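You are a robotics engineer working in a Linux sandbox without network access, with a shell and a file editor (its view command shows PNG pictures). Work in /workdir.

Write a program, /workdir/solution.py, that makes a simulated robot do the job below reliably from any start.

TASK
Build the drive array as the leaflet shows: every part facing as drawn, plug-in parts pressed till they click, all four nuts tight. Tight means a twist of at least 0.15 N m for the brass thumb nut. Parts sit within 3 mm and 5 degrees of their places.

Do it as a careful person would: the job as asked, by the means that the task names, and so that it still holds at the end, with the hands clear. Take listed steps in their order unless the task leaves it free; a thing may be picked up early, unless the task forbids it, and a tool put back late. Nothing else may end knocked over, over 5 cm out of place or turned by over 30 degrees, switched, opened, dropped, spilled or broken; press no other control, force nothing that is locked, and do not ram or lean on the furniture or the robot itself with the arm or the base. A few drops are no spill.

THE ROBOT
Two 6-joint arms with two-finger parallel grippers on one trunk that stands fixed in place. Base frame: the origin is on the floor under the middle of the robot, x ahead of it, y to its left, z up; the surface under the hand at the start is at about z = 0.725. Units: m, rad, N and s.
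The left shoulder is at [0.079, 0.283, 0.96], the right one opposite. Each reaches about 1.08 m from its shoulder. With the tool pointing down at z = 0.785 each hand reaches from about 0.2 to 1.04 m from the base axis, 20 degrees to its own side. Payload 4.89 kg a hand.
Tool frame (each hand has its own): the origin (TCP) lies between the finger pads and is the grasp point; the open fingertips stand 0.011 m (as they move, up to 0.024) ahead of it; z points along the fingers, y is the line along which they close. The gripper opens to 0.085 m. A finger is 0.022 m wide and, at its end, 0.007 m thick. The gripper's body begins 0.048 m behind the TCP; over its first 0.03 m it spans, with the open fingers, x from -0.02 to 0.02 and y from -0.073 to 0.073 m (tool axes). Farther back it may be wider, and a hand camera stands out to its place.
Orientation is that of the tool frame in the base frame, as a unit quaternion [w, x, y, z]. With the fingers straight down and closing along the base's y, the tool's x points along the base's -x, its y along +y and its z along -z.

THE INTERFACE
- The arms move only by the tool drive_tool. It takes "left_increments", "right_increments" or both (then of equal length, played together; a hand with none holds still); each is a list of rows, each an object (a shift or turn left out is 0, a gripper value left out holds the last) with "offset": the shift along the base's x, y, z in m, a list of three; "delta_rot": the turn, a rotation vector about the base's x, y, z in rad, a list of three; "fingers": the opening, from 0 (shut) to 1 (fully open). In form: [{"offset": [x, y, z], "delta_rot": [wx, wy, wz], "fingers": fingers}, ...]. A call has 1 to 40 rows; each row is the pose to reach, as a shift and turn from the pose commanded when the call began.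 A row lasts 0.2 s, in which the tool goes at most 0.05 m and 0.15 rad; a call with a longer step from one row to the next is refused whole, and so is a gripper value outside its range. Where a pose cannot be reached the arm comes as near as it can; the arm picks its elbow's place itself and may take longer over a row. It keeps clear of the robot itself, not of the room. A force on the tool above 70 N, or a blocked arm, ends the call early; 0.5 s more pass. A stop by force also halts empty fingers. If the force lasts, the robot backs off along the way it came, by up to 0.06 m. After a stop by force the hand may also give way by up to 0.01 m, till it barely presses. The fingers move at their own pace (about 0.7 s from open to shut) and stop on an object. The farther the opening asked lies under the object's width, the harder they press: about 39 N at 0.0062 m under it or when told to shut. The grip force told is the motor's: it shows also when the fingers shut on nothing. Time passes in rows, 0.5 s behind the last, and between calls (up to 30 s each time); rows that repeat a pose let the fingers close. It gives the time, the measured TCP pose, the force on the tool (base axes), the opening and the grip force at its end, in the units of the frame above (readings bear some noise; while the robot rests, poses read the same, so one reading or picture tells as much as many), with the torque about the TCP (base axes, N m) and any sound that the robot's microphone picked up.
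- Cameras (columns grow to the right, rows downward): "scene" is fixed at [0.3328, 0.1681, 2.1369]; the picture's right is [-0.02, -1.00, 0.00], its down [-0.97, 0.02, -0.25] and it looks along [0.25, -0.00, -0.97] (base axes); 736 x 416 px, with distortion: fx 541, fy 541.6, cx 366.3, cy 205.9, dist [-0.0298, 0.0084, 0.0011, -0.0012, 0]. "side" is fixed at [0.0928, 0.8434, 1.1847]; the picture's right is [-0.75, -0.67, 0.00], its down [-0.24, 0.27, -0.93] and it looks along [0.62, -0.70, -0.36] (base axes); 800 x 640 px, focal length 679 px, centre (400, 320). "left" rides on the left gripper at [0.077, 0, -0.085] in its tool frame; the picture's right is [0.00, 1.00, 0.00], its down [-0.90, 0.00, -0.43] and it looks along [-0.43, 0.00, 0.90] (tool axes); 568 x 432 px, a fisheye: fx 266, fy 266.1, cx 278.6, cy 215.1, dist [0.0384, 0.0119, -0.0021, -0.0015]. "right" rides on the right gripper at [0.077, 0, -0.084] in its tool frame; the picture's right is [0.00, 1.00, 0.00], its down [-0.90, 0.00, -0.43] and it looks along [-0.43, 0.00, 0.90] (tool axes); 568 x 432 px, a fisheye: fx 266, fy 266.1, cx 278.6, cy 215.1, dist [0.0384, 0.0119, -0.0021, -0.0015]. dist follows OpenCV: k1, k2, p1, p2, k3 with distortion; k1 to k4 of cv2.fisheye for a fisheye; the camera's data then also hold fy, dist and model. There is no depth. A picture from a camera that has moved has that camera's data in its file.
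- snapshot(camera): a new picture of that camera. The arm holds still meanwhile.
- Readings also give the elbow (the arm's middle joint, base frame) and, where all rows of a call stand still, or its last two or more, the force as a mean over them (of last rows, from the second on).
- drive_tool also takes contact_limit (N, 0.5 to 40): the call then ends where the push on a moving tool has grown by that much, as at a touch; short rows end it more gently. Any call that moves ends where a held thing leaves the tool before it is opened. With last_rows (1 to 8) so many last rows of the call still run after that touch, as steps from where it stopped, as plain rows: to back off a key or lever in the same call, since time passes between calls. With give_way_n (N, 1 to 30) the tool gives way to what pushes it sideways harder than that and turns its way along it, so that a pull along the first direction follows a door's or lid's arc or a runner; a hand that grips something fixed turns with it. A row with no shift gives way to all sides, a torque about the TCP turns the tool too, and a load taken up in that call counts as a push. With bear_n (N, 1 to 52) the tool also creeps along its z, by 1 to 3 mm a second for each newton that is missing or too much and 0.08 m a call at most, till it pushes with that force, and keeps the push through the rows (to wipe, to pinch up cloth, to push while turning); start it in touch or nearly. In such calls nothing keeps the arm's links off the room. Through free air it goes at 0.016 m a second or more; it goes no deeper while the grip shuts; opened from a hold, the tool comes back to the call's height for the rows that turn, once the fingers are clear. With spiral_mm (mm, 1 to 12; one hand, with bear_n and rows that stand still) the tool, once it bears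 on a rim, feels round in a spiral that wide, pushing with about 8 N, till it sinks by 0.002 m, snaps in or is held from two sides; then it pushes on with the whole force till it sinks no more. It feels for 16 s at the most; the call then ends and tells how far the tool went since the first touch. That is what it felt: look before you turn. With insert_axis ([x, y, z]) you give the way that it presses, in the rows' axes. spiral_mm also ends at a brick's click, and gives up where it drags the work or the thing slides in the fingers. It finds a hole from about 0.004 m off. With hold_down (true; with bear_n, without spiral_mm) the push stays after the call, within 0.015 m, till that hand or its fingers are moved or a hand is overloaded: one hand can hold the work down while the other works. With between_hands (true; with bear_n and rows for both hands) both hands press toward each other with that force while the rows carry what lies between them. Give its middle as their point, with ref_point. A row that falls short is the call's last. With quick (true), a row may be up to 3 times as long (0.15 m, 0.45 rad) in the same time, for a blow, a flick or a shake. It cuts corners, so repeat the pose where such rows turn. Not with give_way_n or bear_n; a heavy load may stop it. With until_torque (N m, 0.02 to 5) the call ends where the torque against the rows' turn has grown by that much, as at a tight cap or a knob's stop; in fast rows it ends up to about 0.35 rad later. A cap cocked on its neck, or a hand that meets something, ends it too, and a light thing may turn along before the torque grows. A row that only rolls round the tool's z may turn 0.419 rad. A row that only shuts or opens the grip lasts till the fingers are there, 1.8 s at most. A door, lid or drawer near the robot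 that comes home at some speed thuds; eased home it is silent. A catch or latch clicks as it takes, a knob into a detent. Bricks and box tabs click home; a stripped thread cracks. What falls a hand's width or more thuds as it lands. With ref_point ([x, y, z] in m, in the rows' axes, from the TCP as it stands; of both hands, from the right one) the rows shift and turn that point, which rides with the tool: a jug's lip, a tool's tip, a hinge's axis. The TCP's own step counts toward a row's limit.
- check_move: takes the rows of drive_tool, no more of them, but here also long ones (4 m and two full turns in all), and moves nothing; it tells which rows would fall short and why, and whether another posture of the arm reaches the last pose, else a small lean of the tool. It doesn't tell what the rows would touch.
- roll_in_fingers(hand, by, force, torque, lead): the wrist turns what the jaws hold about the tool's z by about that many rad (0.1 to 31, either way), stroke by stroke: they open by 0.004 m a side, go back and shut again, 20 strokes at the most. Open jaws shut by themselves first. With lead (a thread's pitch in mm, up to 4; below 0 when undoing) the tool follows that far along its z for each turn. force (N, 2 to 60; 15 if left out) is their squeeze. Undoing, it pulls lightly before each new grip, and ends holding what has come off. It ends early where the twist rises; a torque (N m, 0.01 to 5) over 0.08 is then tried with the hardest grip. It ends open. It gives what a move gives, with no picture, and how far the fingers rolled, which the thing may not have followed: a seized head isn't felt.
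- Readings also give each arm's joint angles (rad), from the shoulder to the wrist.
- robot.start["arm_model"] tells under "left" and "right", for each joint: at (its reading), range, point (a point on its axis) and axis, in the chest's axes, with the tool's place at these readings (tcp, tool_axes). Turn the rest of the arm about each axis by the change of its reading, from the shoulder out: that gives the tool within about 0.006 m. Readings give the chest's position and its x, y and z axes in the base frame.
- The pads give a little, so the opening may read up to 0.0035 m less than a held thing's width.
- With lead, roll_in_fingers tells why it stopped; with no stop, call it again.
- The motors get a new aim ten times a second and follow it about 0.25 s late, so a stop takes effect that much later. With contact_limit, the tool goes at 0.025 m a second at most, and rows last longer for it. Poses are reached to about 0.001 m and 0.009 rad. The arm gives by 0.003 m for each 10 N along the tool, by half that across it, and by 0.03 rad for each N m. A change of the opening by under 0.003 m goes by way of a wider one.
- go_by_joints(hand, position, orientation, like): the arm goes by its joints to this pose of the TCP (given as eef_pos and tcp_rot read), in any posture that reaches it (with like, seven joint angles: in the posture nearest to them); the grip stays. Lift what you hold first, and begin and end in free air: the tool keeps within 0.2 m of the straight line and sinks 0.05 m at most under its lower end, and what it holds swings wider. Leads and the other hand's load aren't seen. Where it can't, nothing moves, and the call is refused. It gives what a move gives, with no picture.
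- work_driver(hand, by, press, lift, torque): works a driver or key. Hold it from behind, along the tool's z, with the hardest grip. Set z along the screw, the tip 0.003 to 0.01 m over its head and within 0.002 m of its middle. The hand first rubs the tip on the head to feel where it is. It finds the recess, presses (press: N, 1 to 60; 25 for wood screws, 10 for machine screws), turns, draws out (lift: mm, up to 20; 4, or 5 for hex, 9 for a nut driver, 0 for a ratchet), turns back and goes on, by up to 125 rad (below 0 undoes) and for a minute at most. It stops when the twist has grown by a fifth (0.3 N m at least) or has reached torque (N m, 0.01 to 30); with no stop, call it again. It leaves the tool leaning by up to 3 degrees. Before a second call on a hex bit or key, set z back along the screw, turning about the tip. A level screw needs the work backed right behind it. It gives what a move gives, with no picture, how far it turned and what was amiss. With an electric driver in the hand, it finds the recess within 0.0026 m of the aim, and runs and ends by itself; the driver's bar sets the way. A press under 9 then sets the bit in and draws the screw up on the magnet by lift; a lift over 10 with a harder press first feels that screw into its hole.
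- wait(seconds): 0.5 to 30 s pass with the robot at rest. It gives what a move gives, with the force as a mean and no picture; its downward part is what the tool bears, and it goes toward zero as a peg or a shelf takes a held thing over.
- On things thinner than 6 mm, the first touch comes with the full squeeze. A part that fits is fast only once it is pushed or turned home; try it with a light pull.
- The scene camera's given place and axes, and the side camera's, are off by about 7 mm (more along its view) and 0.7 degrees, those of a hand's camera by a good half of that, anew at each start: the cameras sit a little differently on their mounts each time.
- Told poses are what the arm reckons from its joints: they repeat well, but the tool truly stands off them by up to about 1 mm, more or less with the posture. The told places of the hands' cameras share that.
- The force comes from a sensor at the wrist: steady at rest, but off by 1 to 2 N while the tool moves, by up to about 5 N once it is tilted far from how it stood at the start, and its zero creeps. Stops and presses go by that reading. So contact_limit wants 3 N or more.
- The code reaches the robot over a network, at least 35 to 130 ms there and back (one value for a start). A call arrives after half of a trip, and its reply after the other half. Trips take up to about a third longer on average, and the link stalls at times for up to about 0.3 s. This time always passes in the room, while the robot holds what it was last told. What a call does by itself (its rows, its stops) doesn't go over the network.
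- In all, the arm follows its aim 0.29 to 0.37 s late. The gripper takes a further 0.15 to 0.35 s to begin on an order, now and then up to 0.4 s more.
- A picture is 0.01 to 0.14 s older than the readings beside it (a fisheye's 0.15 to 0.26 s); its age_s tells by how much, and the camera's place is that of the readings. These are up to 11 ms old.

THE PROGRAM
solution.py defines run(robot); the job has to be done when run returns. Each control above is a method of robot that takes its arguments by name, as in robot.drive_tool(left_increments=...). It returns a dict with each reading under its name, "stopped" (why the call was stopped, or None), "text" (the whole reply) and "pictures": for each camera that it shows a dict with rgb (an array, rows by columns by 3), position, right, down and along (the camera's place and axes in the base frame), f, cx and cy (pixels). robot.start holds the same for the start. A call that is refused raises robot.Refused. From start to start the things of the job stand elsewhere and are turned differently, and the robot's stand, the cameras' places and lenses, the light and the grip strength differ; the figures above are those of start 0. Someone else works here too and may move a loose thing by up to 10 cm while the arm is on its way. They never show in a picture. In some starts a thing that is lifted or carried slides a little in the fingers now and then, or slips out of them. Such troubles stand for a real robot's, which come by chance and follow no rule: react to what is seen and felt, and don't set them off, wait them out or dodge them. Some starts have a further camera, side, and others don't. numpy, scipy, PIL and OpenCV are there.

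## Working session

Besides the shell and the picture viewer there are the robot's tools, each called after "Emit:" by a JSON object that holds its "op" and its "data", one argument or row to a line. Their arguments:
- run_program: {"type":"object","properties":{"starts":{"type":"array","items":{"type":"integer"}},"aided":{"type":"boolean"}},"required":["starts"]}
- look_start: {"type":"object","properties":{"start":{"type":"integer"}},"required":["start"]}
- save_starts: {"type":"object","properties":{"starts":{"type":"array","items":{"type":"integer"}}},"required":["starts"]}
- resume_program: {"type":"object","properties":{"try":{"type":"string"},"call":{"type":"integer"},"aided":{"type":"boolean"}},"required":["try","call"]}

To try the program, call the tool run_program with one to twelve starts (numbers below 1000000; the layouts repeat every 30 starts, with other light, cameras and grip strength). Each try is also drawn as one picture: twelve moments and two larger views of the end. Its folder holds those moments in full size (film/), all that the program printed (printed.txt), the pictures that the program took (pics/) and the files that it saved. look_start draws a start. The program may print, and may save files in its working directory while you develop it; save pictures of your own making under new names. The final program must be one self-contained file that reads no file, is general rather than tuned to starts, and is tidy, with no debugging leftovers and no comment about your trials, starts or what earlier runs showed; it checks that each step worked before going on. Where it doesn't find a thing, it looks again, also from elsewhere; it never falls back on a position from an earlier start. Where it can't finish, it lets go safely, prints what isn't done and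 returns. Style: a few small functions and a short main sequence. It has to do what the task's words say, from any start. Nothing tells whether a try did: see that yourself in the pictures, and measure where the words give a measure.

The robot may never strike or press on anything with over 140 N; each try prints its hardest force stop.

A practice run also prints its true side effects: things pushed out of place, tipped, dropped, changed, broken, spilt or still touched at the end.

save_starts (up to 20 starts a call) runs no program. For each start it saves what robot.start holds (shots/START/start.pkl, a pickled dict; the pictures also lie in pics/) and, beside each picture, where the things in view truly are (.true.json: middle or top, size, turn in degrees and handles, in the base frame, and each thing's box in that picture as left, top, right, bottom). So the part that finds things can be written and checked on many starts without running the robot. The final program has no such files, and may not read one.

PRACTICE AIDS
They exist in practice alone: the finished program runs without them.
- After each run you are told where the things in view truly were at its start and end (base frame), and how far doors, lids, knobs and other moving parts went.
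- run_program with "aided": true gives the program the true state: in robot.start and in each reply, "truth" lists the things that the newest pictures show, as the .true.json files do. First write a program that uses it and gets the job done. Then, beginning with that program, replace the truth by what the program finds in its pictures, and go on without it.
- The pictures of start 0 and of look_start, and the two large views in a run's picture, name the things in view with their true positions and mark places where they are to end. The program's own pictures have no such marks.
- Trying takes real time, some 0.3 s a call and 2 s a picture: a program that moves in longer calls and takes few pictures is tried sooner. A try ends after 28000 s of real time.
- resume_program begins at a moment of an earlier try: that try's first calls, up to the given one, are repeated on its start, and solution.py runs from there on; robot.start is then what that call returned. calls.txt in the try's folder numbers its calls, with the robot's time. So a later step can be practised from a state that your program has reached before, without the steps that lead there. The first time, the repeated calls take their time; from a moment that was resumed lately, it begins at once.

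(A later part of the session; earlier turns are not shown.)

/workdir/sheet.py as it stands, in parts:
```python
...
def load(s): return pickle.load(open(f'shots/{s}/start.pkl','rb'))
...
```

```bash
cd /workdir; cat src/c_vision.py; cat dv.py show.py tr.py sheet.py lf.py; cat solution.py
```

```text
# ---------------------------------------------------------------- fitting models to pictures

class View:
    """A picture, scaled so that the table is white, with its camera."""

    def __init__(self, picture, mount=np.eye(4), hands=()):
        self.told = pose_of(picture['position'])
        self.told[:3, :3] = Rotation.from_matrix(
            np.column_stack([picture[axis] for axis in ('right', 'down', 'along')])).as_matrix()
        self.pose, self.hands = self.told @ mount, list(hands)
        self.focus = np.array([picture['f'], picture.get('fy', picture['f'])])
        self.centre = np.array([picture['cx'], picture['cy']])
        self.fisheye = picture.get('model') == 'fisheye'
        self.dist = np.array(picture.get('dist', np.zeros(5)), float)
        rgb = cv2.GaussianBlur(picture['rgb'].astype(np.float32), (0, 0), 0.7)
        pixels = rgb[::4, ::4].reshape(-1, 3)
        lightness = pixels.min(1)
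        low, high = np.percentile(lightness, (80, 92))
        self.image = rgb / np.median(pixels[(lightness >= low) & (lightness <= high)], axis=0)

    @property
    def eye(self):
        return self.pose[:3, 3]

    def distort(self, flat):
        """Points of the ideal picture plane as the lens shows them."""
        k, square = self.dist, (flat ** 2).sum(-1, keepdims=True)
        if self.fisheye:
            return flat * (1 + square * (k[0] + square * (k[1] + square * (k[2] + square * k[3]))))
        return (flat * (1 + square * (k[0] + square * (k[1] + square * k[4])))
                + 2 * flat * (flat @ k[[3, 2]])[..., None] + square * k[[3, 2]])

    def project(self, points):
        local = (points - self.eye) @ self.pose[:3, :3]
        flat, ahead = local[..., :2], local[..., 2:]
        if self.fisheye:
            flat = unit(flat) * np.arctan2(length(flat, axis=-1, keepdims=True), ahead)
        else:
            flat = flat / np.maximum(ahead, 1e-3)
        return self.distort(flat) * self.focus + self.centre

    def rays(self, pixels):
        shown = flat = (pixels - self.centre) / self.focus
        for _ in range(6):
            flat = flat + shown - self.distort(flat)
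        angle = length(flat, axis=-1, keepdims=True)
        angle = angle if self.fisheye else np.arctan(angle)
        return np.concatenate([unit(flat) * np.sin(angle), np.cos(angle)], -1) @ self.pose[:3, :3].T

    def inside(self, pixels):
        inside = ((pixels > 3) & (pixels < np.array(self.image.shape[1::-1]) - 4)).all(-1)
        return inside & (length(pixels - self.centre, axis=-1) < 280) if self.fisheye else inside

    def colours(self, pixels):
        pixels = np.asarray(pixels, np.float32)
        return cv2.remap(self.image, pixels, None, cv2.INTER_LINEAR, borderMode=cv2.BORDER_REPLICATE)


class Edges:
    """The edge points of a thing that a view should show, with the change of colour at each."""

    def __init__(self, view, thing, others):
        points = carry(thing.pose, thing.model.points)
        pixels = view.project(points)
        along = view.project(points + 1e-4 * thing.model.tangents @ thing.pose[:3, :3].T) - pixels
        normals = unit(along[:, ::-1] * (1, -1))
        scene, keep = [thing, *others, *view.hands], np.flatnonzero(view.inside(pixels))
        away = points[keep] - view.eye
        keep = keep[cast(view.eye, unit(away), scene)[0] > length(away, axis=1) - 0.4 * MM]
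        before, after = (cast(view.eye, view.rays(pixels[keep] + s * normals[keep]), scene)[1]
                         for s in (-0.8, 0.8))
        clear = length(after - before, axis=1) > 0.1
        self.view, self.change = view, (after - before)[clear]
        self.local, self.normals = thing.model.points[keep[clear]], normals[keep[clear]]

    def offsets(self, pose):
        return (self.view.project(carry(pose, self.local)) * self.normals).sum(1)

    def profile(self, pose, span):
        """How well the picture shows each edge, at half-pixel steps across it (0 to 1)."""
        steps = np.arange(-span - 2, span + 3)[:, None] / 2
        pixels = self.view.project(carry(pose, self.local))[:, None] + steps * self.normals[:, None]
        colours = self.view.colours(pixels)
        change = np.einsum('nsc,nc->ns', colours[:, 4:] - colours[:, :-4], unit(self.change))
        return np.maximum(change, 0) / (abs(change) + 0.04 + 0.15 * length(self.change, axis=1)[:, None])

    def nearest(self, pose, span):
        """The offset (pixels) and strength of the best edge near each point."""
        profile = self.profile(pose, span + 1)
        steps = np.arange(-span, span + 1)
        left, middle, right = profile[:, :-2], profile[:, 1:-1], profile[:, 2:]
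        peaks = middle * ((middle >= left) & (middle > right))
        best = (peaks * (1 - 0.5 * (steps / span) ** 2)).argmax(1)
        rows = np.arange(len(best)), best
        fine = (right - left)[rows] / np.maximum((2 * middle - left - right)[rows], 1e-6) / 2
        return (steps[best] + np.clip(fine, -0.5, 0.5)) / 2, peaks[rows]


def visible_edges(thing, views, others):
    return [edges for view in views if len((edges := Edges(view, thing, others)).local)]


def moved(thing, freedoms, amounts):
    """The thing's pose after shifts and turns about its middle (rows of six, the room's axes)."""
    step = amounts @ freedoms
    return pose_of(thing.middle + step[:3], step[3:]) @ shifted(thing.pose, -thing.middle)


def slopes(thing, seen, freedoms):
    """How far each edge point moves across its edge for each freedom (pixels)."""
    return np.vstack([np.column_stack([
        (edges.offsets(moved(thing, freedoms, 0.01 * one)) - edges.offsets(thing.pose)) / 0.01
        for one in np.eye(len(freedoms))]) for edges in seen])


def search(thing, views, others, freedoms):
    """Tries a grid over up to three freedoms; gives the best pose and its mean edge strength."""
    seen = visible_edges(thing, views, others)
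    if sum(len(edges.local) for edges in seen) < 12:
        return thing, 0.0
    slope = slopes(thing, seen, freedoms)
    counts = np.clip(np.percentile(abs(slope), 90, axis=0) / 1.2, 1, 9).astype(int)
    grid = np.array(list(itertools.product(*[np.linspace(-1, 1, 2 * n + 1) for n in counts])))
    span, every = int(min(2 * abs(slope).sum(1).max(), 120)) + 2, len(slope) // 400 + 1
    profile = np.vstack([edges.profile(thing.pose, span) for edges in seen])[::every]
    at = np.clip(np.rint(2 * grid @ slope[::every].T).astype(int) + span, 0, 2 * span)
    scores = profile[np.arange(len(profile)), at].mean(1)
    return thing.at(moved(thing, freedoms, grid[scores.argmax()])), scores.max()


def weighted_step(slope, offsets, strengths, sofar):
    """A robust least-squares step, drawn gently towards the first guess."""
    step = np.zeros(slope.shape[1])
    for scale in (2.0, 1.0, 0.7, 0.7):
        weights = strengths ** 2 / (1 + ((offsets - slope @ step) / scale) ** 2) ** 2
        step = np.linalg.solve(slope.T * weights @ slope + np.eye(len(step)),
                               slope.T * weights @ offsets - sofar)
    return step


def refine(thing, views, others, freedoms):
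    """Settles the model on the edges; gives it and the share of its edges that are found."""
    sofar = np.zeros(len(freedoms))
    for span in (7, 5, 3):
        seen = visible_edges(thing, views, others)
        if sum(len(edges.local) for edges in seen) < 12:
            return thing, 0.0
        for _ in range(2):
            offsets, strengths = np.hstack([edges.nearest(thing.pose, span) for edges in seen])
            slope = slopes(thing, seen, freedoms)
            step = weighted_step(slope, offsets, strengths, sofar)
            thing, sofar = thing.at(moved(thing, freedoms, step)), sofar + step
    return thing, np.mean((abs(offsets - slope @ step) < 1.2) & (strengths > 0.35))


def on_table(shift, turn):
    return np.diag([shift, shift, 0, 0, 0, turn])[[0, 1, 5]]


def any_way(shift, turn):
    return np.diag([shift] * 3 + [turn] * 3)


def fit(thing, views, others, freedoms):
    thing = search(thing, views, others, freedoms)[0]
    return refine(search(thing, views, others, freedoms / 4)[0], views, others, freedoms)

from core import *
import pickle, show
def overlay(view,things,others=(),s=3,pad=25,box=None):
    im=cv2.resize(show.gam((view.image[...,::-1]*215).clip(0,255),.65),None,fx=s,fy=s,interpolation=cv2.INTER_CUBIC); P=[]
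    for t in things:
        e=Edges(view,t,[o for o in [*things,*others] if o is not t])
        if not len(e.local): continue
        px=view.project(carry(t.pose,e.local)); off,st=e.nearest(t.pose,3); P.append(px)
        for p,o,q in zip(px,off,st): cv2.circle(im,tuple(np.rint((p+.5)*s-.5).astype(int)),1 if s>2 else 0,(0,255,255) if abs(o)<1.2 and q>.35 else (0,0,255),-1)
    if box is None:
        P=np.vstack(P) if P else np.array([[0,0],[568,432]]); box=(*np.maximum(P.min(0)-pad,0),*(P.max(0)+pad))
    x0,y0,x1,y1=[int(v*s) for v in box]; im=im[y0:y1,x0:x1]
    return np.ascontiguousarray(im[::-1,::-1] if view.fisheye else im)
def handview(p,opening=0.085,mount=np.eye(4)):
    v=View(p,mount); c=np.eye(4); c[:3,:3]=np.array([[0,1,0],[-.9026,0,-.4305],[-.4305,0,.9026]]).T; c[:3,3]=[.0765,0,-.084]
    v.hands=[Thing('hand',v.pose@inverse(c),gripper(opening))]; return v
def P(x,y,yaw,z=TABLE): return pose_of((x,y,z),(0,0,np.radians(yaw)))
def txt(t): 
    r=Rotation.from_matrix(t.pose[:3,:3]).as_euler('ZYX',degrees=True)
    return f"{t.kind} {np.round(t.pose[:3,3]*1000,1)} {np.round(r,2)}"
import numpy as np,cv2
def gam(im,g=.6): return (255*(im/255.)**g).astype(np.uint8)
def crop(p,x0,y0,x1,y1,s,g=.6):
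    return cv2.resize(gam(p['rgb'][::-1,::-1,::-1][y0:y1,x0:x1],g),None,fx=s,fy=s,interpolation=cv2.INTER_CUBIC)
def save(ims,cols=1,fn='v/a.png'):
    h=max(i.shape[0] for i in ims);w=max(i.shape[1] for i in ims)
    ims=[np.pad(i,((0,h-i.shape[0]),(0,w-i.shape[1]),(0,0))) for i in ims]
    while len(ims)%cols: ims.append(ims[0]*0)
    cv2.imwrite(fn,np.vstack([np.hstack(ims[i:i+cols]) for i in range(0,len(ims),cols)]))
import json,glob
def truth(s):
    out=[]
    for c in ['scene','left','right','side']:
        for t in json.load(open(f'shots/{s}/pics/000_{c}.true.json'))['things']:
            if not any(o['name']==t['name'] and o['centre']==t['centre'] for o in out): out.append(t)
    return out
if __name__=='__main__':
    names=set()
    for s in range(30):
        T=truth(s)
        print(s,len(T),'; '.join(f"{t['name'].split()[-1][:4]} {t['centre'][0]:.2f},{t['centre'][1]:.2f},{t['yaw']:.0f}" for t in sorted(T,key=lambda t:t['name'])))
        names|={(t['name'],tuple(t['size']),tuple(t['foot_top_z'])) for t in T}
    for n in sorted(names): print(n)
import pickle,sys,numpy as np,cv2
def load(s): return pickle.load(open(f'shots/{s}/start.pkl','rb'))
if __name__=='__main__':
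    for k in range(3):
        ims=[]
        for s in range(k*10,k*10+10):
            im=load(s)['pictures']['scene']['rgb']
            im=im[:, :, ::-1].copy(); 
            cv2.putText(im,str(s),(10,30),0,1,(0,0,255),2)
            ims.append(cv2.resize(im,(736,416)))
        cv2.imwrite(f'v/sheet{k}.png',np.vstack([np.hstack(ims[i:i+2]) for i in range(0,10,2)]))
from ortho import *
from show import *
import json
B={0:(.814,.148),1:(.828,.104),2:(.817,.026),3:(.826,.161),4:(.714,-.507),5:(.932,.088),6:(.875,.082),7:(.833,.154),8:(.817,.192),9:(.821,.047),10:(.831,.106),11:(.825,.202),12:(.815,.156),13:(.809,.102),14:(.815,.142),15:(.806,.243),16:(.882,.046),17:(.806,.154),18:(.815,.147),19:(.883,.053),20:(.818,.21),21:(.822,.147),22:(.803,.045),23:(.812,.195),24:(.811,.254),25:(.829,.15),26:(.808,.149),27:(.816,.161),28:(.916,.104),29:(.828,.029)}
if __name__=='__main__':
  ims=[]
  for s in range(30):
    p=load(s)['pictures']['scene']; a=np.radians(-45 if s==4 else 0); R=np.array([[np.cos(a),-np.sin(a),0],[np.sin(a),np.cos(a),0],[0,0,1]])
    u,v=np.meshgrid(np.arange(.3,-.3,-.002),np.arange(.33,-.03,-.002))
    X=(np.array([.11,0,0])+u[...,None]*[0,1,0]+v[...,None]*np.array([.527,0,.85]))@R.T+[*B[s],.73]
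    uv=project(p,X).astype(np.float32); im=cv2.remap(p['rgb'],uv[...,0],uv[...,1],cv2.INTER_CUBIC)[...,::-1].copy()
    cv2.rectangle(im,(45,15),(255,165),(0,0,255)); cv2.putText(im,str(s),(5,20),0,.6,(0,0,255),2); ims.append(im)
  save(ims,5)
import numpy as np, cv2, pickle, time
from scipy.spatial.transform import Rotation as Rot
def rot_of(q): return Rot.from_quat([q[1],q[2],q[3],q[0]])
def down(yaw=0.0,pitch=0.0):
    return Rot.from_euler('z',yaw)*Rot.from_euler('y',np.pi-pitch)
class Dev:
    def __init__(s,robot):
        s.r=robot; s.last=robot.start; s.n=0; s.pics={}
    def pose(s,h): return np.array(s.last[h+'_eef_pos']),rot_of(s.last[h+'_tcp_rot'])
    def move(s,h,p,R=None,f=None,step=0.04,**kw):
        p0,R0=s.pose(h); d=np.array(p)-p0
        w=(R*R0.inv()).as_rotvec() if R is not None else np.zeros(3)
        n=max(1,int(np.ceil(max(np.linalg.norm(d)/step,np.linalg.norm(w)/0.14))))
        rows=[{'offset':list(d*(i+1)/n),'delta_rot':list(w*(i+1)/n)} for i in range(n)]
        if f is not None:
            for r in rows: r['fingers']=f
        t=time.time()
        s.last=s.r.drive_tool(**{h+'_increments':rows},**kw)
        print('move',h,np.round(p,4),'->',s.last[h+'_eef_pos'],s.last['stopped'],list(s.last['pictures']),round(time.time()-t,2))
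        return s.last
    def snap(s,cam,name):
        r=s.r.snapshot(camera=cam); p=dict(r['pictures'][cam])
        for k in r:
            if k not in('pictures','text','truth'): p['_'+k]=r[k]
        s.pics[name]=p; return p
    def save(s,fn='pics.pkl'): pickle.dump(s.pics,open(fn,'wb'))
def run(robot):
    D=Dev(robot)
    D.move('left',[0.55,0.4,1.05])
    def view(h,c,yaw,z,name,pitch=0,f=1):
        R=down(np.radians(yaw),np.radians(pitch))
        D.move(h,np.array([c[0],c[1],z]),R,f=f)
        D.snap(h,name)
    T=np.array([0.84,-0.205]); K=np.array([0.70,-0.145]); k=0
    for yaw,offs in [(0,[(-.0,0,.87),(.06,.03,.85),(.06,-.05,.85),(-.02,-.02,.95)]),(-90,[(-.02,.02,.86),(.03,-.05,.85),(-.04,-.08,.85)]),(-150,[(-.0,-.02,.86),(-.06,-.04,.87)]),(-60,[(0,-.03,.88)]),(90,[(-.02,.0,.86),(.03,.05,.85),(-.03,.05,.87)]),(165,[(-.02,-.02,.86),(-.07,0,.87)])]:
        for o in offs:
            view('right',T+o[:2],yaw,o[2],f't{k}'); k+=1
    k=0
    for yaw,offs in [(165,[(-.06,0),(0,0)]),(90,[(0,0),(0,.08)]),(0,[(.06,.03),(.06,-.04),(-.02,0)]),(-90,[(0,0),(0,-.08)])]:
        for o in offs:
            view('right',K+o,yaw,0.88,f'k{k}'); k+=1
    view('right',[.66,-.3],-90,0.85,'fan0'); view('right',[.66,-.3],0,0.85,'fan1'); view('right',[.62,-.3],90,0.85,'fan2')
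    view('right',[.7,-.0],0,0.88,'bat0'); view('right',[.66,.02],0,0.82,'bat1'); view('right',[.66,.02],0,0.9,'bat2')
    D.move('right',[0.5,-0.3,1.05],down())
    view('left',[.78,.37],0,0.88,'pl0'); view('left',[.85,.37],0,0.88,'pl1'); view('left',[.76,.4],90,0.88,'pl2'); view('left',[.76,.36],-90,0.88,'pl3'); view('left',[.72,.36],-160,0.88,'pl4'); view('left',[.72,.36],-60,0.95,'pl5')
    view('left',[.70,.15],0,0.9,'hs0');view('left',[.66,.15],0,0.82,'hs1')
    # the left gripper as the right camera sees it
    cam=np.array([0.077,0,-0.085])
    R=Rot.from_euler('z',np.pi/2)*down(0,np.radians(64.5))
    D.move('left',[0.55,0.12,1.05],down(np.radians(90)))
    D.move('right',np.array([0.55,-0.11,1.13])-R.apply(cam),R)
    for f in (1,.5,.2,0):
        D.move('left',[0.55,0.12,1.05],down(np.radians(90)),f=f); D.last=robot.wait(seconds=1); D.snap('right',f'g{f}')
    D.move('left',[0.55,0.12,1.05],down(np.radians(0))); D.snap('right','gside')
    D.move('left',[0.55,0.12,1.05],down(np.radians(-90))); D.snap('right','gback')
    D.save()
```

View /workdir/start0/pics/000_scene.png

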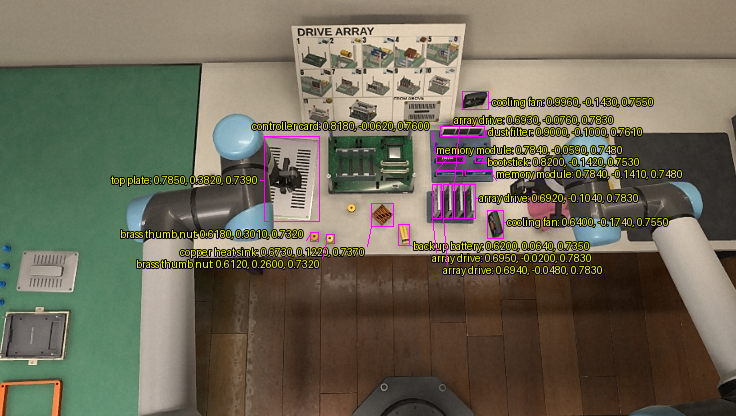

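View /workdir/v/leaf.png

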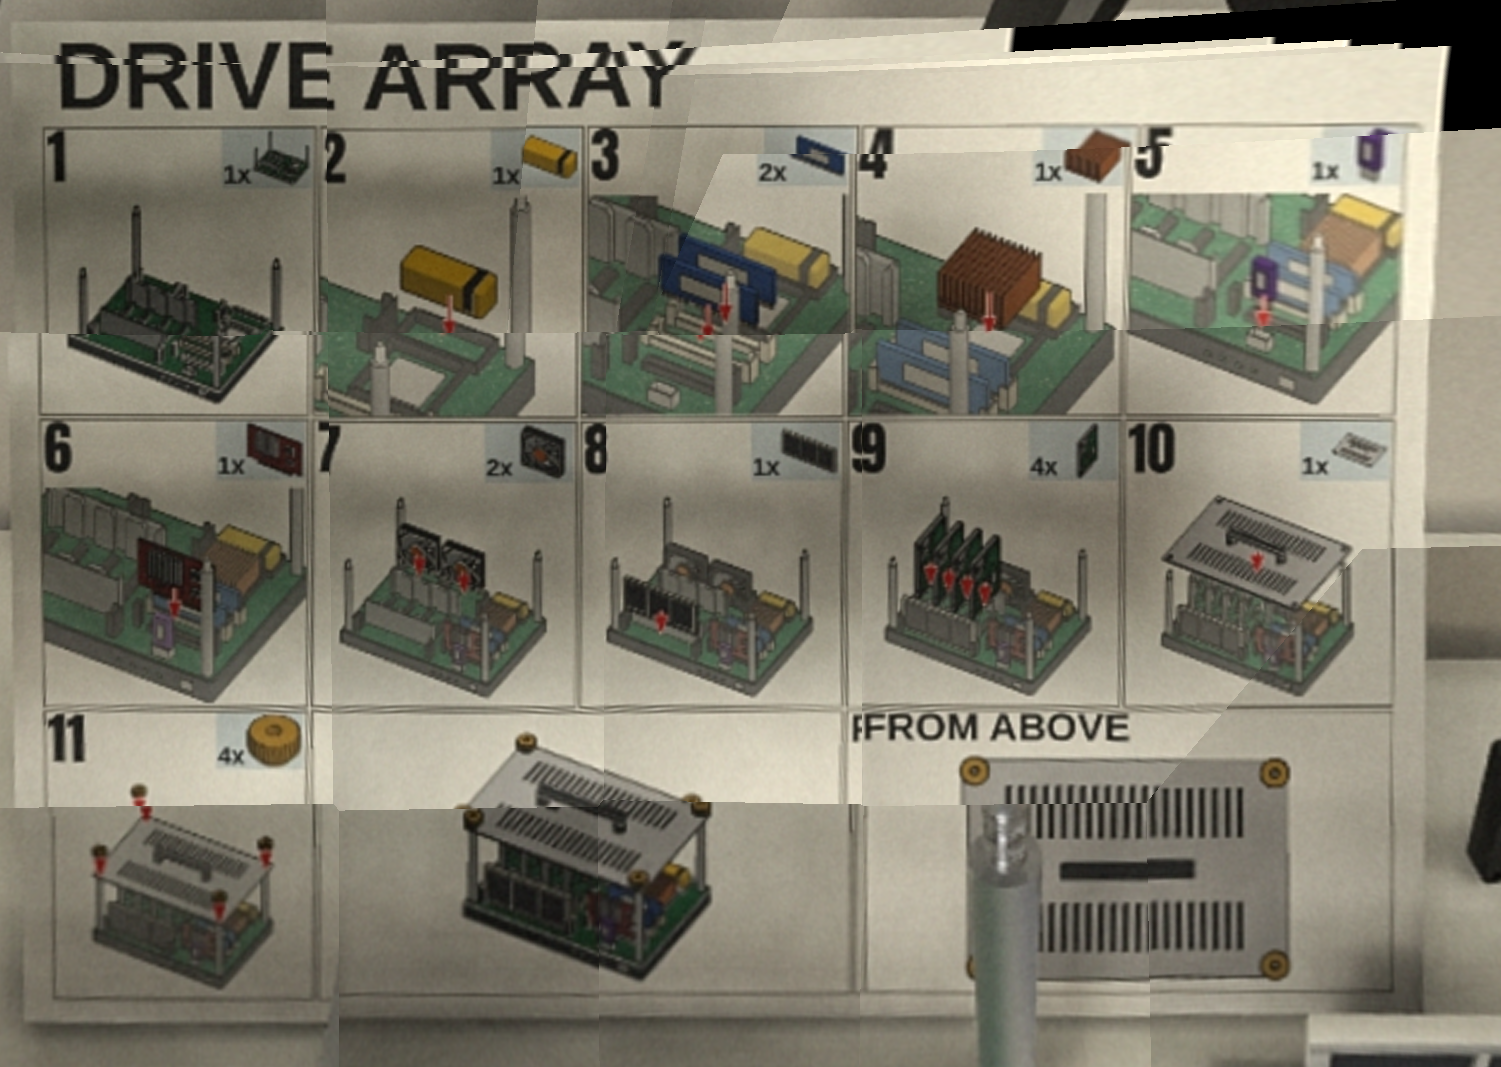

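```bash
cd /workdir; python -c "
from sheet import load
import json,numpy as np
s=load(0); print(s.keys()); print(json.dumps(s['arm_model'])); print({k:v for k,v in s['pictures']['left'].items() if k!='rgb'})
s=load(4); print(json.dumps(s['arm_model']['right'])); print(s['chest position'] if 'chest position' in s else None)
"; python tr.py | head -30; cat runs/003_start0/printed.txt | head -30
```

```text
dict_keys(['stopped', 'text', 'time_s', 'left_eef_pos', 'left_tcp_rot', 'left_wrist_force', 'left_torque', 'left_opening', 'left_grasp_force', 'left_joint angles', 'left_elbow', 'right_eef_pos', 'right_tcp_rot', 'right_wrist_force', 'right_torque', 'right_opening', 'right_grasp_force', 'right_joint angles', 'right_elbow', 'chest position', 'chest axes', 'pictures', 'arm_model'])
{"left": {"at": [-0.13771, 0.24016, 0.0, 1.51931, 1.75929, 1.57027, -0.13858], "range": [[-2.96706, 2.96706], [-1.65806, 1.95477], [0.0, 0.0], [0.03491, 2.86234], [-1.15192, 4.76475], [-2.96706, 2.96706], [-3.05433, 3.05433]], "point": [[0.06, 0.42, 0.0], [0.0789, 0.2833, 0.0], [0.0789, 0.2833, 0.0], [0.1611, 0.4269, 0.4128], [0.5425, 0.4798, 0.3393], [0.5599, 0.354, 0.3393], [0.659, 0.3677, 0.2393]], "axis": [[0.0, 0.0, -1.0], [-0.1373, 0.9905, 0.0], [0.0, 0.0, 0.0], [-0.1373, 0.9905, 0.0], [0.1373, -0.9905, 0.0], [0.9905, 0.1373, -0.0002], [0.0002, 0.0005, 1.0]], "slides": [false, false, false, false, false, false, false], "tcp": [0.6589, 0.3676, 0.0972], "tool_axes": [[-1.0, 0.0008, 0.0002], [0.0008, 1.0, -0.0005], [-0.0002, -0.0005, -1.0]]}, "right": {"at": [0.10524, 0.35867, 0.0, 1.58371, 1.94255, 1.5708, 0.10577], "range": [[-2.96706, 2.96706], [-1.65806, 1.95477], [0.0, 0.0], [0.03491, 2.86234], [-1.15192, 4.76475], [-2.96706, 2.96706], [-3.05433, 3.05433]], "point": [[0.06, -0.42, 0.0],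 [0.0455, -0.2828, 0.0], [0.0455, -0.2828, 0.0], [0.2076, -0.3974, 0.398], [0.5709, -0.359, 0.2557], [0.5575, -0.2327, 0.2557], [0.657, -0.2222, 0.1557]], "axis": [[0.0, 0.0, 1.0], [-0.1051, 0.9945, 0.0], [0.0, 0.0, 0.0], [-0.1051, 0.9945, 0.0], [0.1051, -0.9945, 0.0], [-0.9945, -0.1051, -0.0003], [0.0003, 0.0, -1.0]], "slides": [false, false, false, false, false, false, false], "tcp": [0.657, -0.2222, 0.0136], "tool_axes": [[-1.0, 0.0005, -0.0003], [0.0005, 1.0, 0.0], [0.0003, 0.0, -1.0]]}}
{'position': array([0.5826, 0.3672, 1.1407]), 'right': array([ 0.0025,  1.    , -0.0012]), 'down': array([ 0.9028, -0.0018,  0.4301]), 'along': array([ 0.4301, -0.0022, -0.9028]), 'f': 266.0, 'cx': 278.6, 'cy': 215.1, 'fy': 266.1, 'dist': array([ 0.0384,  0.0119, -0.0021, -0.0015]), 'model': 'fisheye', 'age_s': 0.195}
{"at": [-0.44576, -0.36425, 0.0, 2.18882, 1.82631, 1.57167, -0.44698], "range": [[-2.96706, 2.96706], [-1.65806, 1.95477], [0.0, 0.0], [0.03491, 2.86234], [-1.15192, 4.76475], [-2.96706, 2.96706], [-3.05433, 3.05433]], "point": [[0.06, -0.42, 0.0], [0.1195, -0.2955, 0.0], [0.1195, -0.2955, 0.0], [-0.0736, -0.3484, 0.3971], [0.2688, -0.512, 0.2987], [0.3235, -0.3974, 0.2987], [0.4139, -0.4407, 0.1988]], "axis": [[0.0, 0.0, 1.0], [0.4312, 0.9023, 0.0], [0.0, 0.0, 0.0], [0.4312, 0.9023, 0.0], [-0.4312, -0.9023, 0.0], [-0.9023, 0.4312, -0.0016], [0.0011, -0.0014, -1.0]], "slides": [false, false, false, false, false, false, false], "tcp": [0.414, -0.4409, 0.0568], "tool_axes": [[-1.0, -0.0011, -0.0011], [-0.0011, 1.0, -0.0014], [0.0011, -0.0014, -1.0]]}
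[-0.0001, 0.0, 0.9599]
0 16 driv 0.69,-0.02,-92; driv 0.69,-0.05,-92; driv 0.69,-0.08,-92; driv 0.69,-0.10,-92; batt 0.62,0.06,-170; stic 0.82,-0.14,-90; nut 0.61,0.26,173; nut 0.62,0.30,-83; card 0.82,-0.06,-90; fan 0.64,-0.17,-168; fan 1.00,-0.14,102; sink 0.67,0.12,135; filt 0.90,-0.10,-90; modu 0.78,-0.06,-90; modu 0.78,-0.14,-90; plat 0.79,0.38,-6
1 16 driv 0.64,-0.12,-72; driv 0.65,-0.14,-72; driv 0.65,-0.17,-72; driv 0.66,-0.20,-72; batt 0.67,0.19,10; stic 0.82,-0.17,-90; nut 0.68,0.25,61; nut 0.66,0.41,-13; card 0.82,-0.09,-90; fan 0.68,-0.27,-158; fan 0.83,-0.27,24; sink 0.62,0.13,-21; filt 0.90,-0.12,-90; modu 0.79,-0.08,-90; modu 0.79,-0.17,-90; plat 0.81,0.45,9
2 16 driv 0.65,-0.14,-83; driv 0.65,-0.17,-83; driv 0.65,-0.19,-83; driv 0.66,-0.22,-83; batt 0.69,-0.06,33; stic 0.81,-0.26,-90; nut 0.64,0.12,19; nut 0.70,0.15,36; card 0.81,-0.18,-90; fan 0.72,-0.24,-95; fan 1.01,-0.21,-97; sink 0.61,0.20,155; filt 0.89,-0.22,-90; modu 0.78,-0.18,-90; modu 0.78,-0.26,-90; plat 0.82,0.33,-3
3 16 driv 0.69,-0.10,-107; driv 0.69,-0.13,-107; driv 0.68,-0.15,-107; driv 0.67,-0.18,-107; batt 0.67,0.23,50; stic 0.82,-0.14,-90; nut 0.70,0.29,123; nut 0.69,0.13,-41; card 0.82,-0.06,-90; fan 0.88,-0.00,7; fan 0.95,-0.14,-104; sink 0.62,0.13,170; filt 0.90,-0.10,-90; modu 0.78,-0.06,-90; modu 0.78,-0.14,-90; plat 0.76,0.46,-92
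4 16 driv 0.46,-0.54,-116; driv 0.45,-0.57,-116; driv 0.44,-0.59,-116; driv 0.43,-0.62,-116; batt 0.56,-0.47,9; stic 0.52,-0.72,-135; nut 0.71,-0.26,-50; nut 0.79,-0.20,-17; card 0.57,-0.66,-135; fan 0.43,-0.80,29; fan 0.50,-0.89,-126; sink 0.59,-0.36,21; filt 0.60,-0.74,-135; modu 0.55,-0.63,-135; modu 0.49,-0.69,-135; plat 0.90,-0.30,-151
5 16 driv 0.73,-0.11,-79; driv 0.74,-0.14,-79; driv 0.74,-0.17,-79; driv 0.75,-0.20,-79; batt 0.79,0.04,-19; stic 0.91,-0.18,-95; nut 0.79,0.28,73; nut 0.76,0.17,176; card 0.91,-0.10,-95; fan 0.92,-0.27,-7; fan 1.04,-0.27,94; sink 0.93,0.29,161; filt 0.99,-0.14,-95; modu 0.88,-0.09,-95; modu 0.87,-0.17,-95; plat 0.98,0.45,15
6 16 driv 0.74,-0.06,-89; driv 0.74,-0.08,-89; driv 0.74,-0.11,-89; driv 0.74,-0.14,-89; batt 0.70,0.03,-4; stic 0.87,-0.17,-92; nut 0.83,0.48,-112; nut 0.76,0.50,60; card 0.87,-0.09,-92; fan 0.92,-0.27,92; fan 0.72,-0.29,-174; sink 0.69,0.34,-129; filt 0.95,-0.13,-92; modu 0.84,-0.09,-92; modu 0.83,-0.17,-92; plat 0.87,0.34,-6
7 16 driv 0.68,-0.02,-75; driv 0.69,-0.05,-75; driv 0.69,-0.08,-75; driv 0.70,-0.10,-75; batt 0.60,-0.12,79; stic 0.82,-0.14,-90; nut 0.61,0.36,-31; nut 0.76,0.58,-150; card 0.82,-0.06,-90; fan 0.98,-0.13,-80; fan 0.81,-0.27,-101; sink 0.68,0.14,59; filt 0.90,-0.10,-90; modu 0.78,-0.06,-90; modu 0.78,-0.14,-90; plat 0.77,0.41,-6
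8 16 driv 0.70,0.01,-102; driv 0.70,-0.02,-102; driv 0.69,-0.05,-102; driv 0.69,-0.07,-102; batt 0.66,0.08,66; stic 0.83,-0.06,-92; nut 0.77,0.60,-58; nut 0.68,0.23,140; card 0.83,0.02,-92; fan 0.70,-0.19,174; fan 0.73,-0.14,-163; sink 0.61,0.40,153; filt 0.91,-0.02,-92; modu 0.80,0.02,-92; modu 0.80,-0.06,-92; plat 0.81,0.42,1
9 16 driv 0.70,-0.10,-91; driv 0.70,-0.13,-91; driv 0.70,-0.16,-91; driv 0.70,-0.19,-91; batt 0.67,-0.01,100; stic 0.82,-0.24,-90; nut 0.77,0.20,64; nut 0.70,0.09,37; card 0.82,-0.16,-90; fan 1.06,-0.22,-166; fan 0.64,-0.30,-126; sink 0.68,0.15,103; filt 0.90,-0.20,-90; modu 0.78,-0.16,-90; modu 0.78,-0.24,-90; plat 0.76,0.37,2
10 16 driv 0.69,-0.08,-122; driv 0.68,-0.10,-122; driv 0.66,-0.13,-122; driv 0.65,-0.15,-122; batt 0.62,-0.26,75; stic 0.83,-0.16,-94; nut 0.64,0.36,-128; nut 0.66,0.43,-19; card 0.83,-0.08,-94; fan 1.00,-0.27,55; fan 1.05,-0.18,-118; sink 0.68,0.03,106; filt 0.91,-0.13,-94; modu 0.80,-0.08,-94; modu 0.79,-0.16,-94; plat 0.82,0.34,0
11 16 driv 0.66,0.01,-101; driv 0.65,-0.02,-101; driv 0.65,-0.05,-101; driv 0.64,-0.08,-101; batt 0.63,0.34,118; stic 0.82,-0.09,-90; nut 0.61,0.24,-28; nut 0.67,0.27,-7; card 0.82,-0.01,-90; fan 0.73,-0.17,34; fan 0.96,-0.07,19; sink 0.64,0.14,42; filt 0.90,-0.05,-90; modu 0.78,-0.01,-90; modu 0.78,-0.09,-90; plat 0.79,0.43,1
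12 16 driv 0.65,-0.09,-72; driv 0.66,-0.12,-72; driv 0.67,-0.15,-72; driv 0.68,-0.17,-72; batt 0.62,0.02,-11; stic 0.81,-0.18,-102; nut 0.65,0.52,164; nut 0.63,0.42,-176; card 0.82,-0.10,-102; fan 0.87,-0.11,-102; fan 0.73,-0.01,176; sink 0.67,0.14,56; filt 0.90,-0.16,-102; modu 0.79,-0.09,-102; modu 0.77,-0.17,-102; plat 0.81,0.47,74
13 16 driv 0.69,-0.06,-83; driv 0.69,-0.09,-83; driv 0.70,-0.12,-83; driv 0.70,-0.14,-83; batt 0.68,0.10,-5; stic 0.83,-0.17,-92; nut 0.71,0.47,-134; nut 0.67,0.22,-137; card 0.83,-0.09,-92; fan 0.67,-0.23,-60; fan 0.95,-0.29,97; sink 0.60,0.31,126; filt 0.91,-0.13,-92; modu 0.80,-0.09,-92; modu 0.79,-0.17,-92; plat 0.82,0.34,0
14 16 driv 0.64,-0.08,-82; driv 0.65,-0.11,-82; driv 0.65,-0.14,-82; driv 0.66,-0.17,-82; batt 0.67,0.02,2; stic 0.82,-0.14,-90; nut 0.69,0.15,81; nut 0.92,0.23,103; card 0.82,-0.06,-90; fan 0.97,-0.19,-8; fan 0.74,-0.11,86; sink 0.65,0.34,167; filt 0.90,-0.10,-90; modu 0.78,-0.06,-90; modu 0.78,-0.14,-90; plat 0.82,0.40,0
15 16 driv 0.67,0.05,-76; driv 0.68,0.03,-76; driv 0.68,-0.00,-76; driv 0.69,-0.03,-76; batt 0.69,0.27,29; stic 0.82,-0.02,-81; nut 0.60,0.50,140; nut 0.60,0.24,138; card 0.81,0.06,-81; fan 0.68,0.15,-160; fan 0.66,-0.14,-148; sink 0.64,0.39,53; filt 0.90,0.03,-81; modu 0.78,0.06,-81; modu 0.79,-0.03,-81; plat 0.81,0.49,1
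16 16 driv 0.69,-0.10,-87; driv 0.69,-0.13,-87; driv 0.69,-0.15,-87; driv 0.69,-0.18,-87; batt 0.65,0.19,88; stic 0.87,-0.26,-96; nut 0.65,0.33,43; nut 0.81,0.46,62; card 0.88,-0.18,-96; fan 1.08,-0.23,-26; fan 0.71,-0.28,160; sink 0.72,0.14,55; filt 0.95,-0.23,-96; modu 0.84,-0.17,-96; modu 0.83,-0.26,-96; plat 0.81,0.28,-8
17 16 driv 0.69,-0.03,-87; driv 0.70,-0.05,-87; driv 0.70,-0.08,-87; driv 0.70,-0.11,-87; batt 0.73,-0.21,123; stic 0.82,-0.14,-90; nut 0.63,0.43,-115; nut 0.64,0.50,37; card 0.82,-0.06,-90; fan 0.94,-0.14,-63; fan 0.64,0.16,142; sink 0.88,0.32,167; filt 0.90,-0.10,-90; modu 0.78,-0.06,-90; modu 0.78,-0.14,-90; plat 0.79,0.50,79
18 16 driv 0.64,-0.03,-78; driv 0.64,-0.05,-78; driv 0.65,-0.08,-78; driv 0.66,-0.11,-78; batt 0.64,0.04,-93; stic 0.82,-0.13,-86; nut 0.67,0.52,134; nut 0.62,0.42,-32; card 0.82,-0.05,-86; fan 0.77,-0.21,16; fan 0.67,-0.23,9; sink 0.62,0.24,32; filt 0.90,-0.08,-86; modu 0.78,-0.05,-86; modu 0.79,-0.13,-86; plat 0.78,0.38,2
19 16 driv 0.74,-0.20,-86; driv 0.74,-0.23,-86; driv 0.74,-0.26,-86; driv 0.74,-0.29,-86; batt 0.77,-0.13,-81; stic 0.88,-0.22,-84; nut 0.65,0.21,-5; nut 0.71,0.15,22; card 0.87,-0.14,-84; fan 0.88,-0.33,-21; fan 0.68,-0.06,35; sink 0.72,0.04,-21; filt 0.95,-0.17,-84; modu 0.83,-0.14,-84; modu 0.84,-0.22,-84; plat 0.84,0.30,-1
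20 16 driv 0.65,-0.01,-84; driv 0.65,-0.04,-84; driv 0.66,-0.07,-84; driv 0.66,-0.09,-84; batt 0.69,0.06,-59; stic 0.81,-0.10,-88; nut 0.66,0.27,126; nut 0.67,0.55,130; card 0.80,-0.02,-88; fan 1.05,-0.05,132; fan 0.84,-0.20,168; sink 0.62,0.08,164; filt 0.89,-0.06,-88; modu 0.77,-0.02,-88; modu 0.77,-0.10,-88; plat 0.83,0.47,-89
21 16 driv 0.66,0.04,-86; driv 0.67,0.02,-86; driv 0.67,-0.01,-86; driv 0.67,-0.04,-86; batt 0.63,0.18,-63; stic 0.80,-0.11,-95; nut 0.62,0.26,33; nut 0.63,0.36,-17; card 0.80,-0.03,-95; fan 0.93,-0.21,-23; fan 0.70,-0.23,-94; sink 0.70,0.32,-27; filt 0.88,-0.08,-95; modu 0.77,-0.03,-95; modu 0.76,-0.11,-95; plat 0.80,0.47,-168
22 16 driv 0.67,-0.15,-68; driv 0.68,-0.18,-68; driv 0.69,-0.20,-68; driv 0.70,-0.23,-68; batt 0.67,-0.02,-137; stic 0.82,-0.24,-90; nut 0.61,0.22,85; nut 0.59,0.35,-163; card 0.82,-0.16,-90; fan 0.97,-0.28,-146; fan 0.85,-0.31,-102; sink 0.61,0.15,95; filt 0.90,-0.20,-90; modu 0.78,-0.16,-90; modu 0.78,-0.24,-90; plat 0.80,0.34,-115
23 16 driv 0.67,0.04,-98; driv 0.67,0.01,-98; driv 0.67,-0.01,-98; driv 0.66,-0.04,-98; batt 0.67,0.18,148; stic 0.82,-0.06,-91; nut 0.64,0.49,-157; nut 0.68,0.29,6; card 0.82,0.02,-91; fan 1.00,-0.20,-175; fan 0.70,-0.17,-21; sink 0.65,0.36,-165; filt 0.90,-0.02,-91; modu 0.79,0.02,-91; modu 0.78,-0.06,-91; plat 0.82,0.45,0
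24 16 driv 0.66,0.19,-95; driv 0.65,0.16,-95; driv 0.65,0.13,-95; driv 0.65,0.10,-95; batt 0.61,0.27,107; stic 0.82,-0.04,-90; nut 0.62,0.42,68; nut 0.67,0.38,-176; card 0.82,0.04,-90; fan 0.98,-0.07,160; fan 0.73,0.04,-98; sink 0.64,0.51,-14; filt 0.90,0.00,-90; modu 0.78,0.04,-90; modu 0.78,-0.04,-90; plat 0.82,0.48,3
25 16 driv 0.65,-0.05,-80; driv 0.66,-0.08,-80; driv 0.66,-0.11,-80; driv 0.67,-0.14,-80; batt 0.61,0.34,75; stic 0.83,-0.14,-91; nut 0.68,0.10,53; nut 0.67,0.17,74; card 0.83,-0.06,-91; fan 0.69,-0.21,-6; fan 0.97,-0.24,-6; sink 0.61,0.12,-18; filt 0.91,-0.10,-91; modu 0.80,-0.06,-91; modu 0.79,-0.14,-91; plat 0.78,0.43,25
26 16 driv 0.71,-0.07,-91; driv 0.70,-0.10,-91; driv 0.70,-0.12,-91; driv 0.70,-0.15,-91; batt 0.69,0.18,-96; stic 0.83,-0.13,-89; nut 0.62,0.49,-118; nut 0.61,0.34,34; card 0.83,-0.05,-89; fan 0.63,0.11,-143; fan 0.63,-0.24,33; sink 0.63,0.23,8; filt 0.91,-0.09,-89; modu 0.79,-0.05,-89; modu 0.79,-0.13,-89; plat 0.81,0.39,-7
27 16 driv 0.65,-0.05,-95; driv 0.65,-0.07,-95; driv 0.64,-0.10,-95; driv 0.64,-0.13,-95; batt 0.70,-0.20,-118; stic 0.82,-0.14,-90; nut 0.61,0.36,175; nut 0.67,0.20,43; card 0.82,-0.06,-90; fan 0.77,-0.23,-56; fan 0.65,0.04,22; sink 0.63,0.43,46; filt 0.90,-0.10,-90; modu 0.78,-0.06,-90; modu 0.78,-0.14,-90; plat 0.80,0.40,179
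28 16 driv 0.73,-0.08,-89; driv 0.73,-0.11,-89; driv 0.74,-0.14,-89; driv 0.74,-0.17,-89; batt 0.72,0.22,128; stic 0.91,-0.19,-87; nut 0.86,0.47,45; nut 0.77,0.49,-178; card 0.91,-0.11,-87; fan 0.93,-0.22,-10; fan 1.08,-0.21,94; sink 0.79,0.22,-144; filt 0.99,-0.14,-87; modu 0.87,-0.11,-87; modu 0.88,-0.19,-87; plat 0.93,0.34,0
29 16 driv 0.67,-0.12,-80; driv 0.67,-0.15,-80; driv 0.68,-0.18,-80; driv 0.68,-0.21,-80; batt 0.66,-0.32,129; stic 0.82,-0.21,-90; nut 0.67,0.34,77; nut 0.66,0.27,-42; card 0.82,-0.13,-90; fan 0.65,-0.03,90; fan 0.87,-0.36,116; sink 0.62,0.19,40; filt 0.91,-0.17,-90; modu 0.79,-0.13,-90; modu 0.79,-0.21,-90; plat 0.82,0.29,0
{'truth': [{'name': 'cooling fan', 'centre': [0.64, -0.174, 0.755], 'size': [0.06, 0.015, 0.06], 'yaw': -168.0, 'tilt': 0, 'foot_top_z': [0.725, 0.785]}, {'name': 'cooling fan', 'centre': [0.996, -0.143, 0.755], 'size': [0.06, 0.015, 0.06], 'yaw': 102.0, 'tilt': 0, 'foot_top_z': [0.725, 0.785]}, {'name': 'dust filter', 'centre': [0.9, -0.1, 0.761], 'size': [0.112, 0.006, 0.056], 'yaw': -90.0, 'tilt': 0, 'foot_top_z': [0.733, 0.789]}, {'name': 'top plate', 'centre': [0.785, 0.382, 0.739], 'size': [0.23, 0.16, 0.028], 'yaw': -6.0, 'tilt': 0, 'foot_top_z': [0.725, 0.753]}, {'name': 'backup battery', 'centre': [0.62, 0.064, 0.735], 'size': [0.05, 0.018, 0.02], 'yaw': -170.0, 'tilt': 0, 'foot_top_z': [0.725, 0.745]}, {'name': 'memory module', 'centre': [0.784, -0.059, 0.748], 'size': [0.068, 0.004, 0.03], 'yaw': -90.0, 'tilt': 0, 'foot_top_z': [0.733, 0.763]}, {'name': 'memory module', 'centre': [0.784, -0.141, 0.748], 'size': [0.068, 0.004, 0.03], 'yaw': -90.0, 'tilt': 0, 'foot_top_z': [0.733, 0.763]}, {'name': 'copper heat sink', 'centre': [0.673, 0.122, 0.737], 'size': [0.04, 0.04, 0.024], 'yaw': 135.0, 'tilt': 0, 'foot_top_z':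 [0.725, 0.749]}, {'name': 'boot stick', 'centre': [0.82, -0.142, 0.753], 'size': [0.017, 0.008, 0.041], 'yaw': -90.0, 'tilt': 0, 'foot_top_z': [0.733, 0.774]}, {'name': 'controller card', 'centre': [0.818, -0.062, 0.76], 'size': [0.07, 0.009, 0.054], 'yaw': -90.0, 'tilt': 2, 'foot_top_z': [0.733, 0.787]}, {'name': 'array drive', 'centre': [0.695, -0.02, 0.783], 'size': [0.01, 0.07, 0.1], 'yaw': -92.0, 'tilt': 0, 'foot_top_z': [0.733, 0.833]}, {'name': 'array drive', 'centre': [0.694, -0.048, 0.783], 'size': [0.01, 0.07, 0.1], 'yaw': -92.0, 'tilt': 0, 'foot_top_z': [0.733, 0.833]}, {'name': 'array drive', 'centre': [0.693, -0.076, 0.783], 'size': [0.01, 0.07, 0.1], 'yaw': -92.0, 'tilt': 0, 'foot_top_z': [0.733, 0.833]}, {'name': 'array drive', 'centre': [0.692, -0.104, 0.783], 'size': [0.01, 0.07, 0.1], 'yaw': -92.0, 'tilt': 0, 'foot_top_z': [0.733, 0.833]}, {'name': 'brass thumb nut', 'centre': [0.612, 0.26, 0.732], 'size': [0.022, 0.022, 0.014], 'yaw': 173.0, 'tilt': 0, 'foot_top_z': [0.725, 0.739]}, {'name': 'brass thumb nut', 'centre': [0.618, 0.301, 0.732], 'size': [0.022, 0.022, 0.014], 'yaw': -83.0, 'tilt': 0, 'foot_top_z': [0.725, 0.739]}]}
move right [ 0.6  -0.4   1.05] -> [0.6005, -0.3999, 1.0499] None [] 1.68
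time_s: 2.0
left_eef_pos: [0.6589, 0.3675, 1.0574]
left_tcp_rot: [0.0, 0.001, 1.0, 0.0]
left_wrist_force: [-0.1, 0.0, 0.0]
left_torque: [0.0, -0.02, 0.01]
left_opening: 0.0853
left_grasp_force: 0.0
left_joint angles: [-0.138, 0.241, 0.0, 1.518, 1.759, 1.571, -0.14]
left_elbow: [0.1609, 0.4269, 1.3732]
right_eef_pos: [0.6005, -0.3999, 1.0499]
right_tcp_rot: [0.001, 0.0, 1.0, 0.001]
right_wrist_force: [-0.6, -0.4, 0.1]
right_torque: [0.04, -0.06, -0.01]
right_opening: 0.0853
right_grasp_force: 0.1
right_joint angles: [-0.215, 0.099, 0.0, 1.705, 1.806, 1.569, -0.213]
right_elbow: [0.1031, -0.422, 1.3829]
right joints allow a turn about the tool's z of: [3.142, -2.793]
chest position: [-0.0001, -0.0, 0.9601]
chest axes: [[1.0, -0.0001, 0.0], [0.0001, 1.0, 0.0], [0.0, 0.0, 1.0]]
move left [1.0464 0.285  1.0118] -> [1.0461, 0.2861, 1.0124] None [] 2.66
move left [1.0464 0.205  1.0118] -> [1.0472, 0.2043, 1.0117] None [] 1.88
move left [1.0464 0.125  1.0118] -> [1.0456, 0.182, 1.0105] None [] 1.02
move left [1.0464 0.045  1.0118] -> [1.0434, 0.1708, 1.0101] None [] 1.68
move left [ 1.0464 -0.035   1.0118] -> [1.0408, 0.1597, 1.01] None [] 1.19
move left [ 1.0043 -0.035   0.9438] -> [1.0286, 0.1066, 0.9907] None [] 1.31
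move left [1.0043 0.045  0.9438] -> [1.0047, 0.0457, 0.9443] None [] 1.35
move left [1.0043 0.125  0.9438] -> [1.004, 0.1246, 0.9438] None [] 1.13
```

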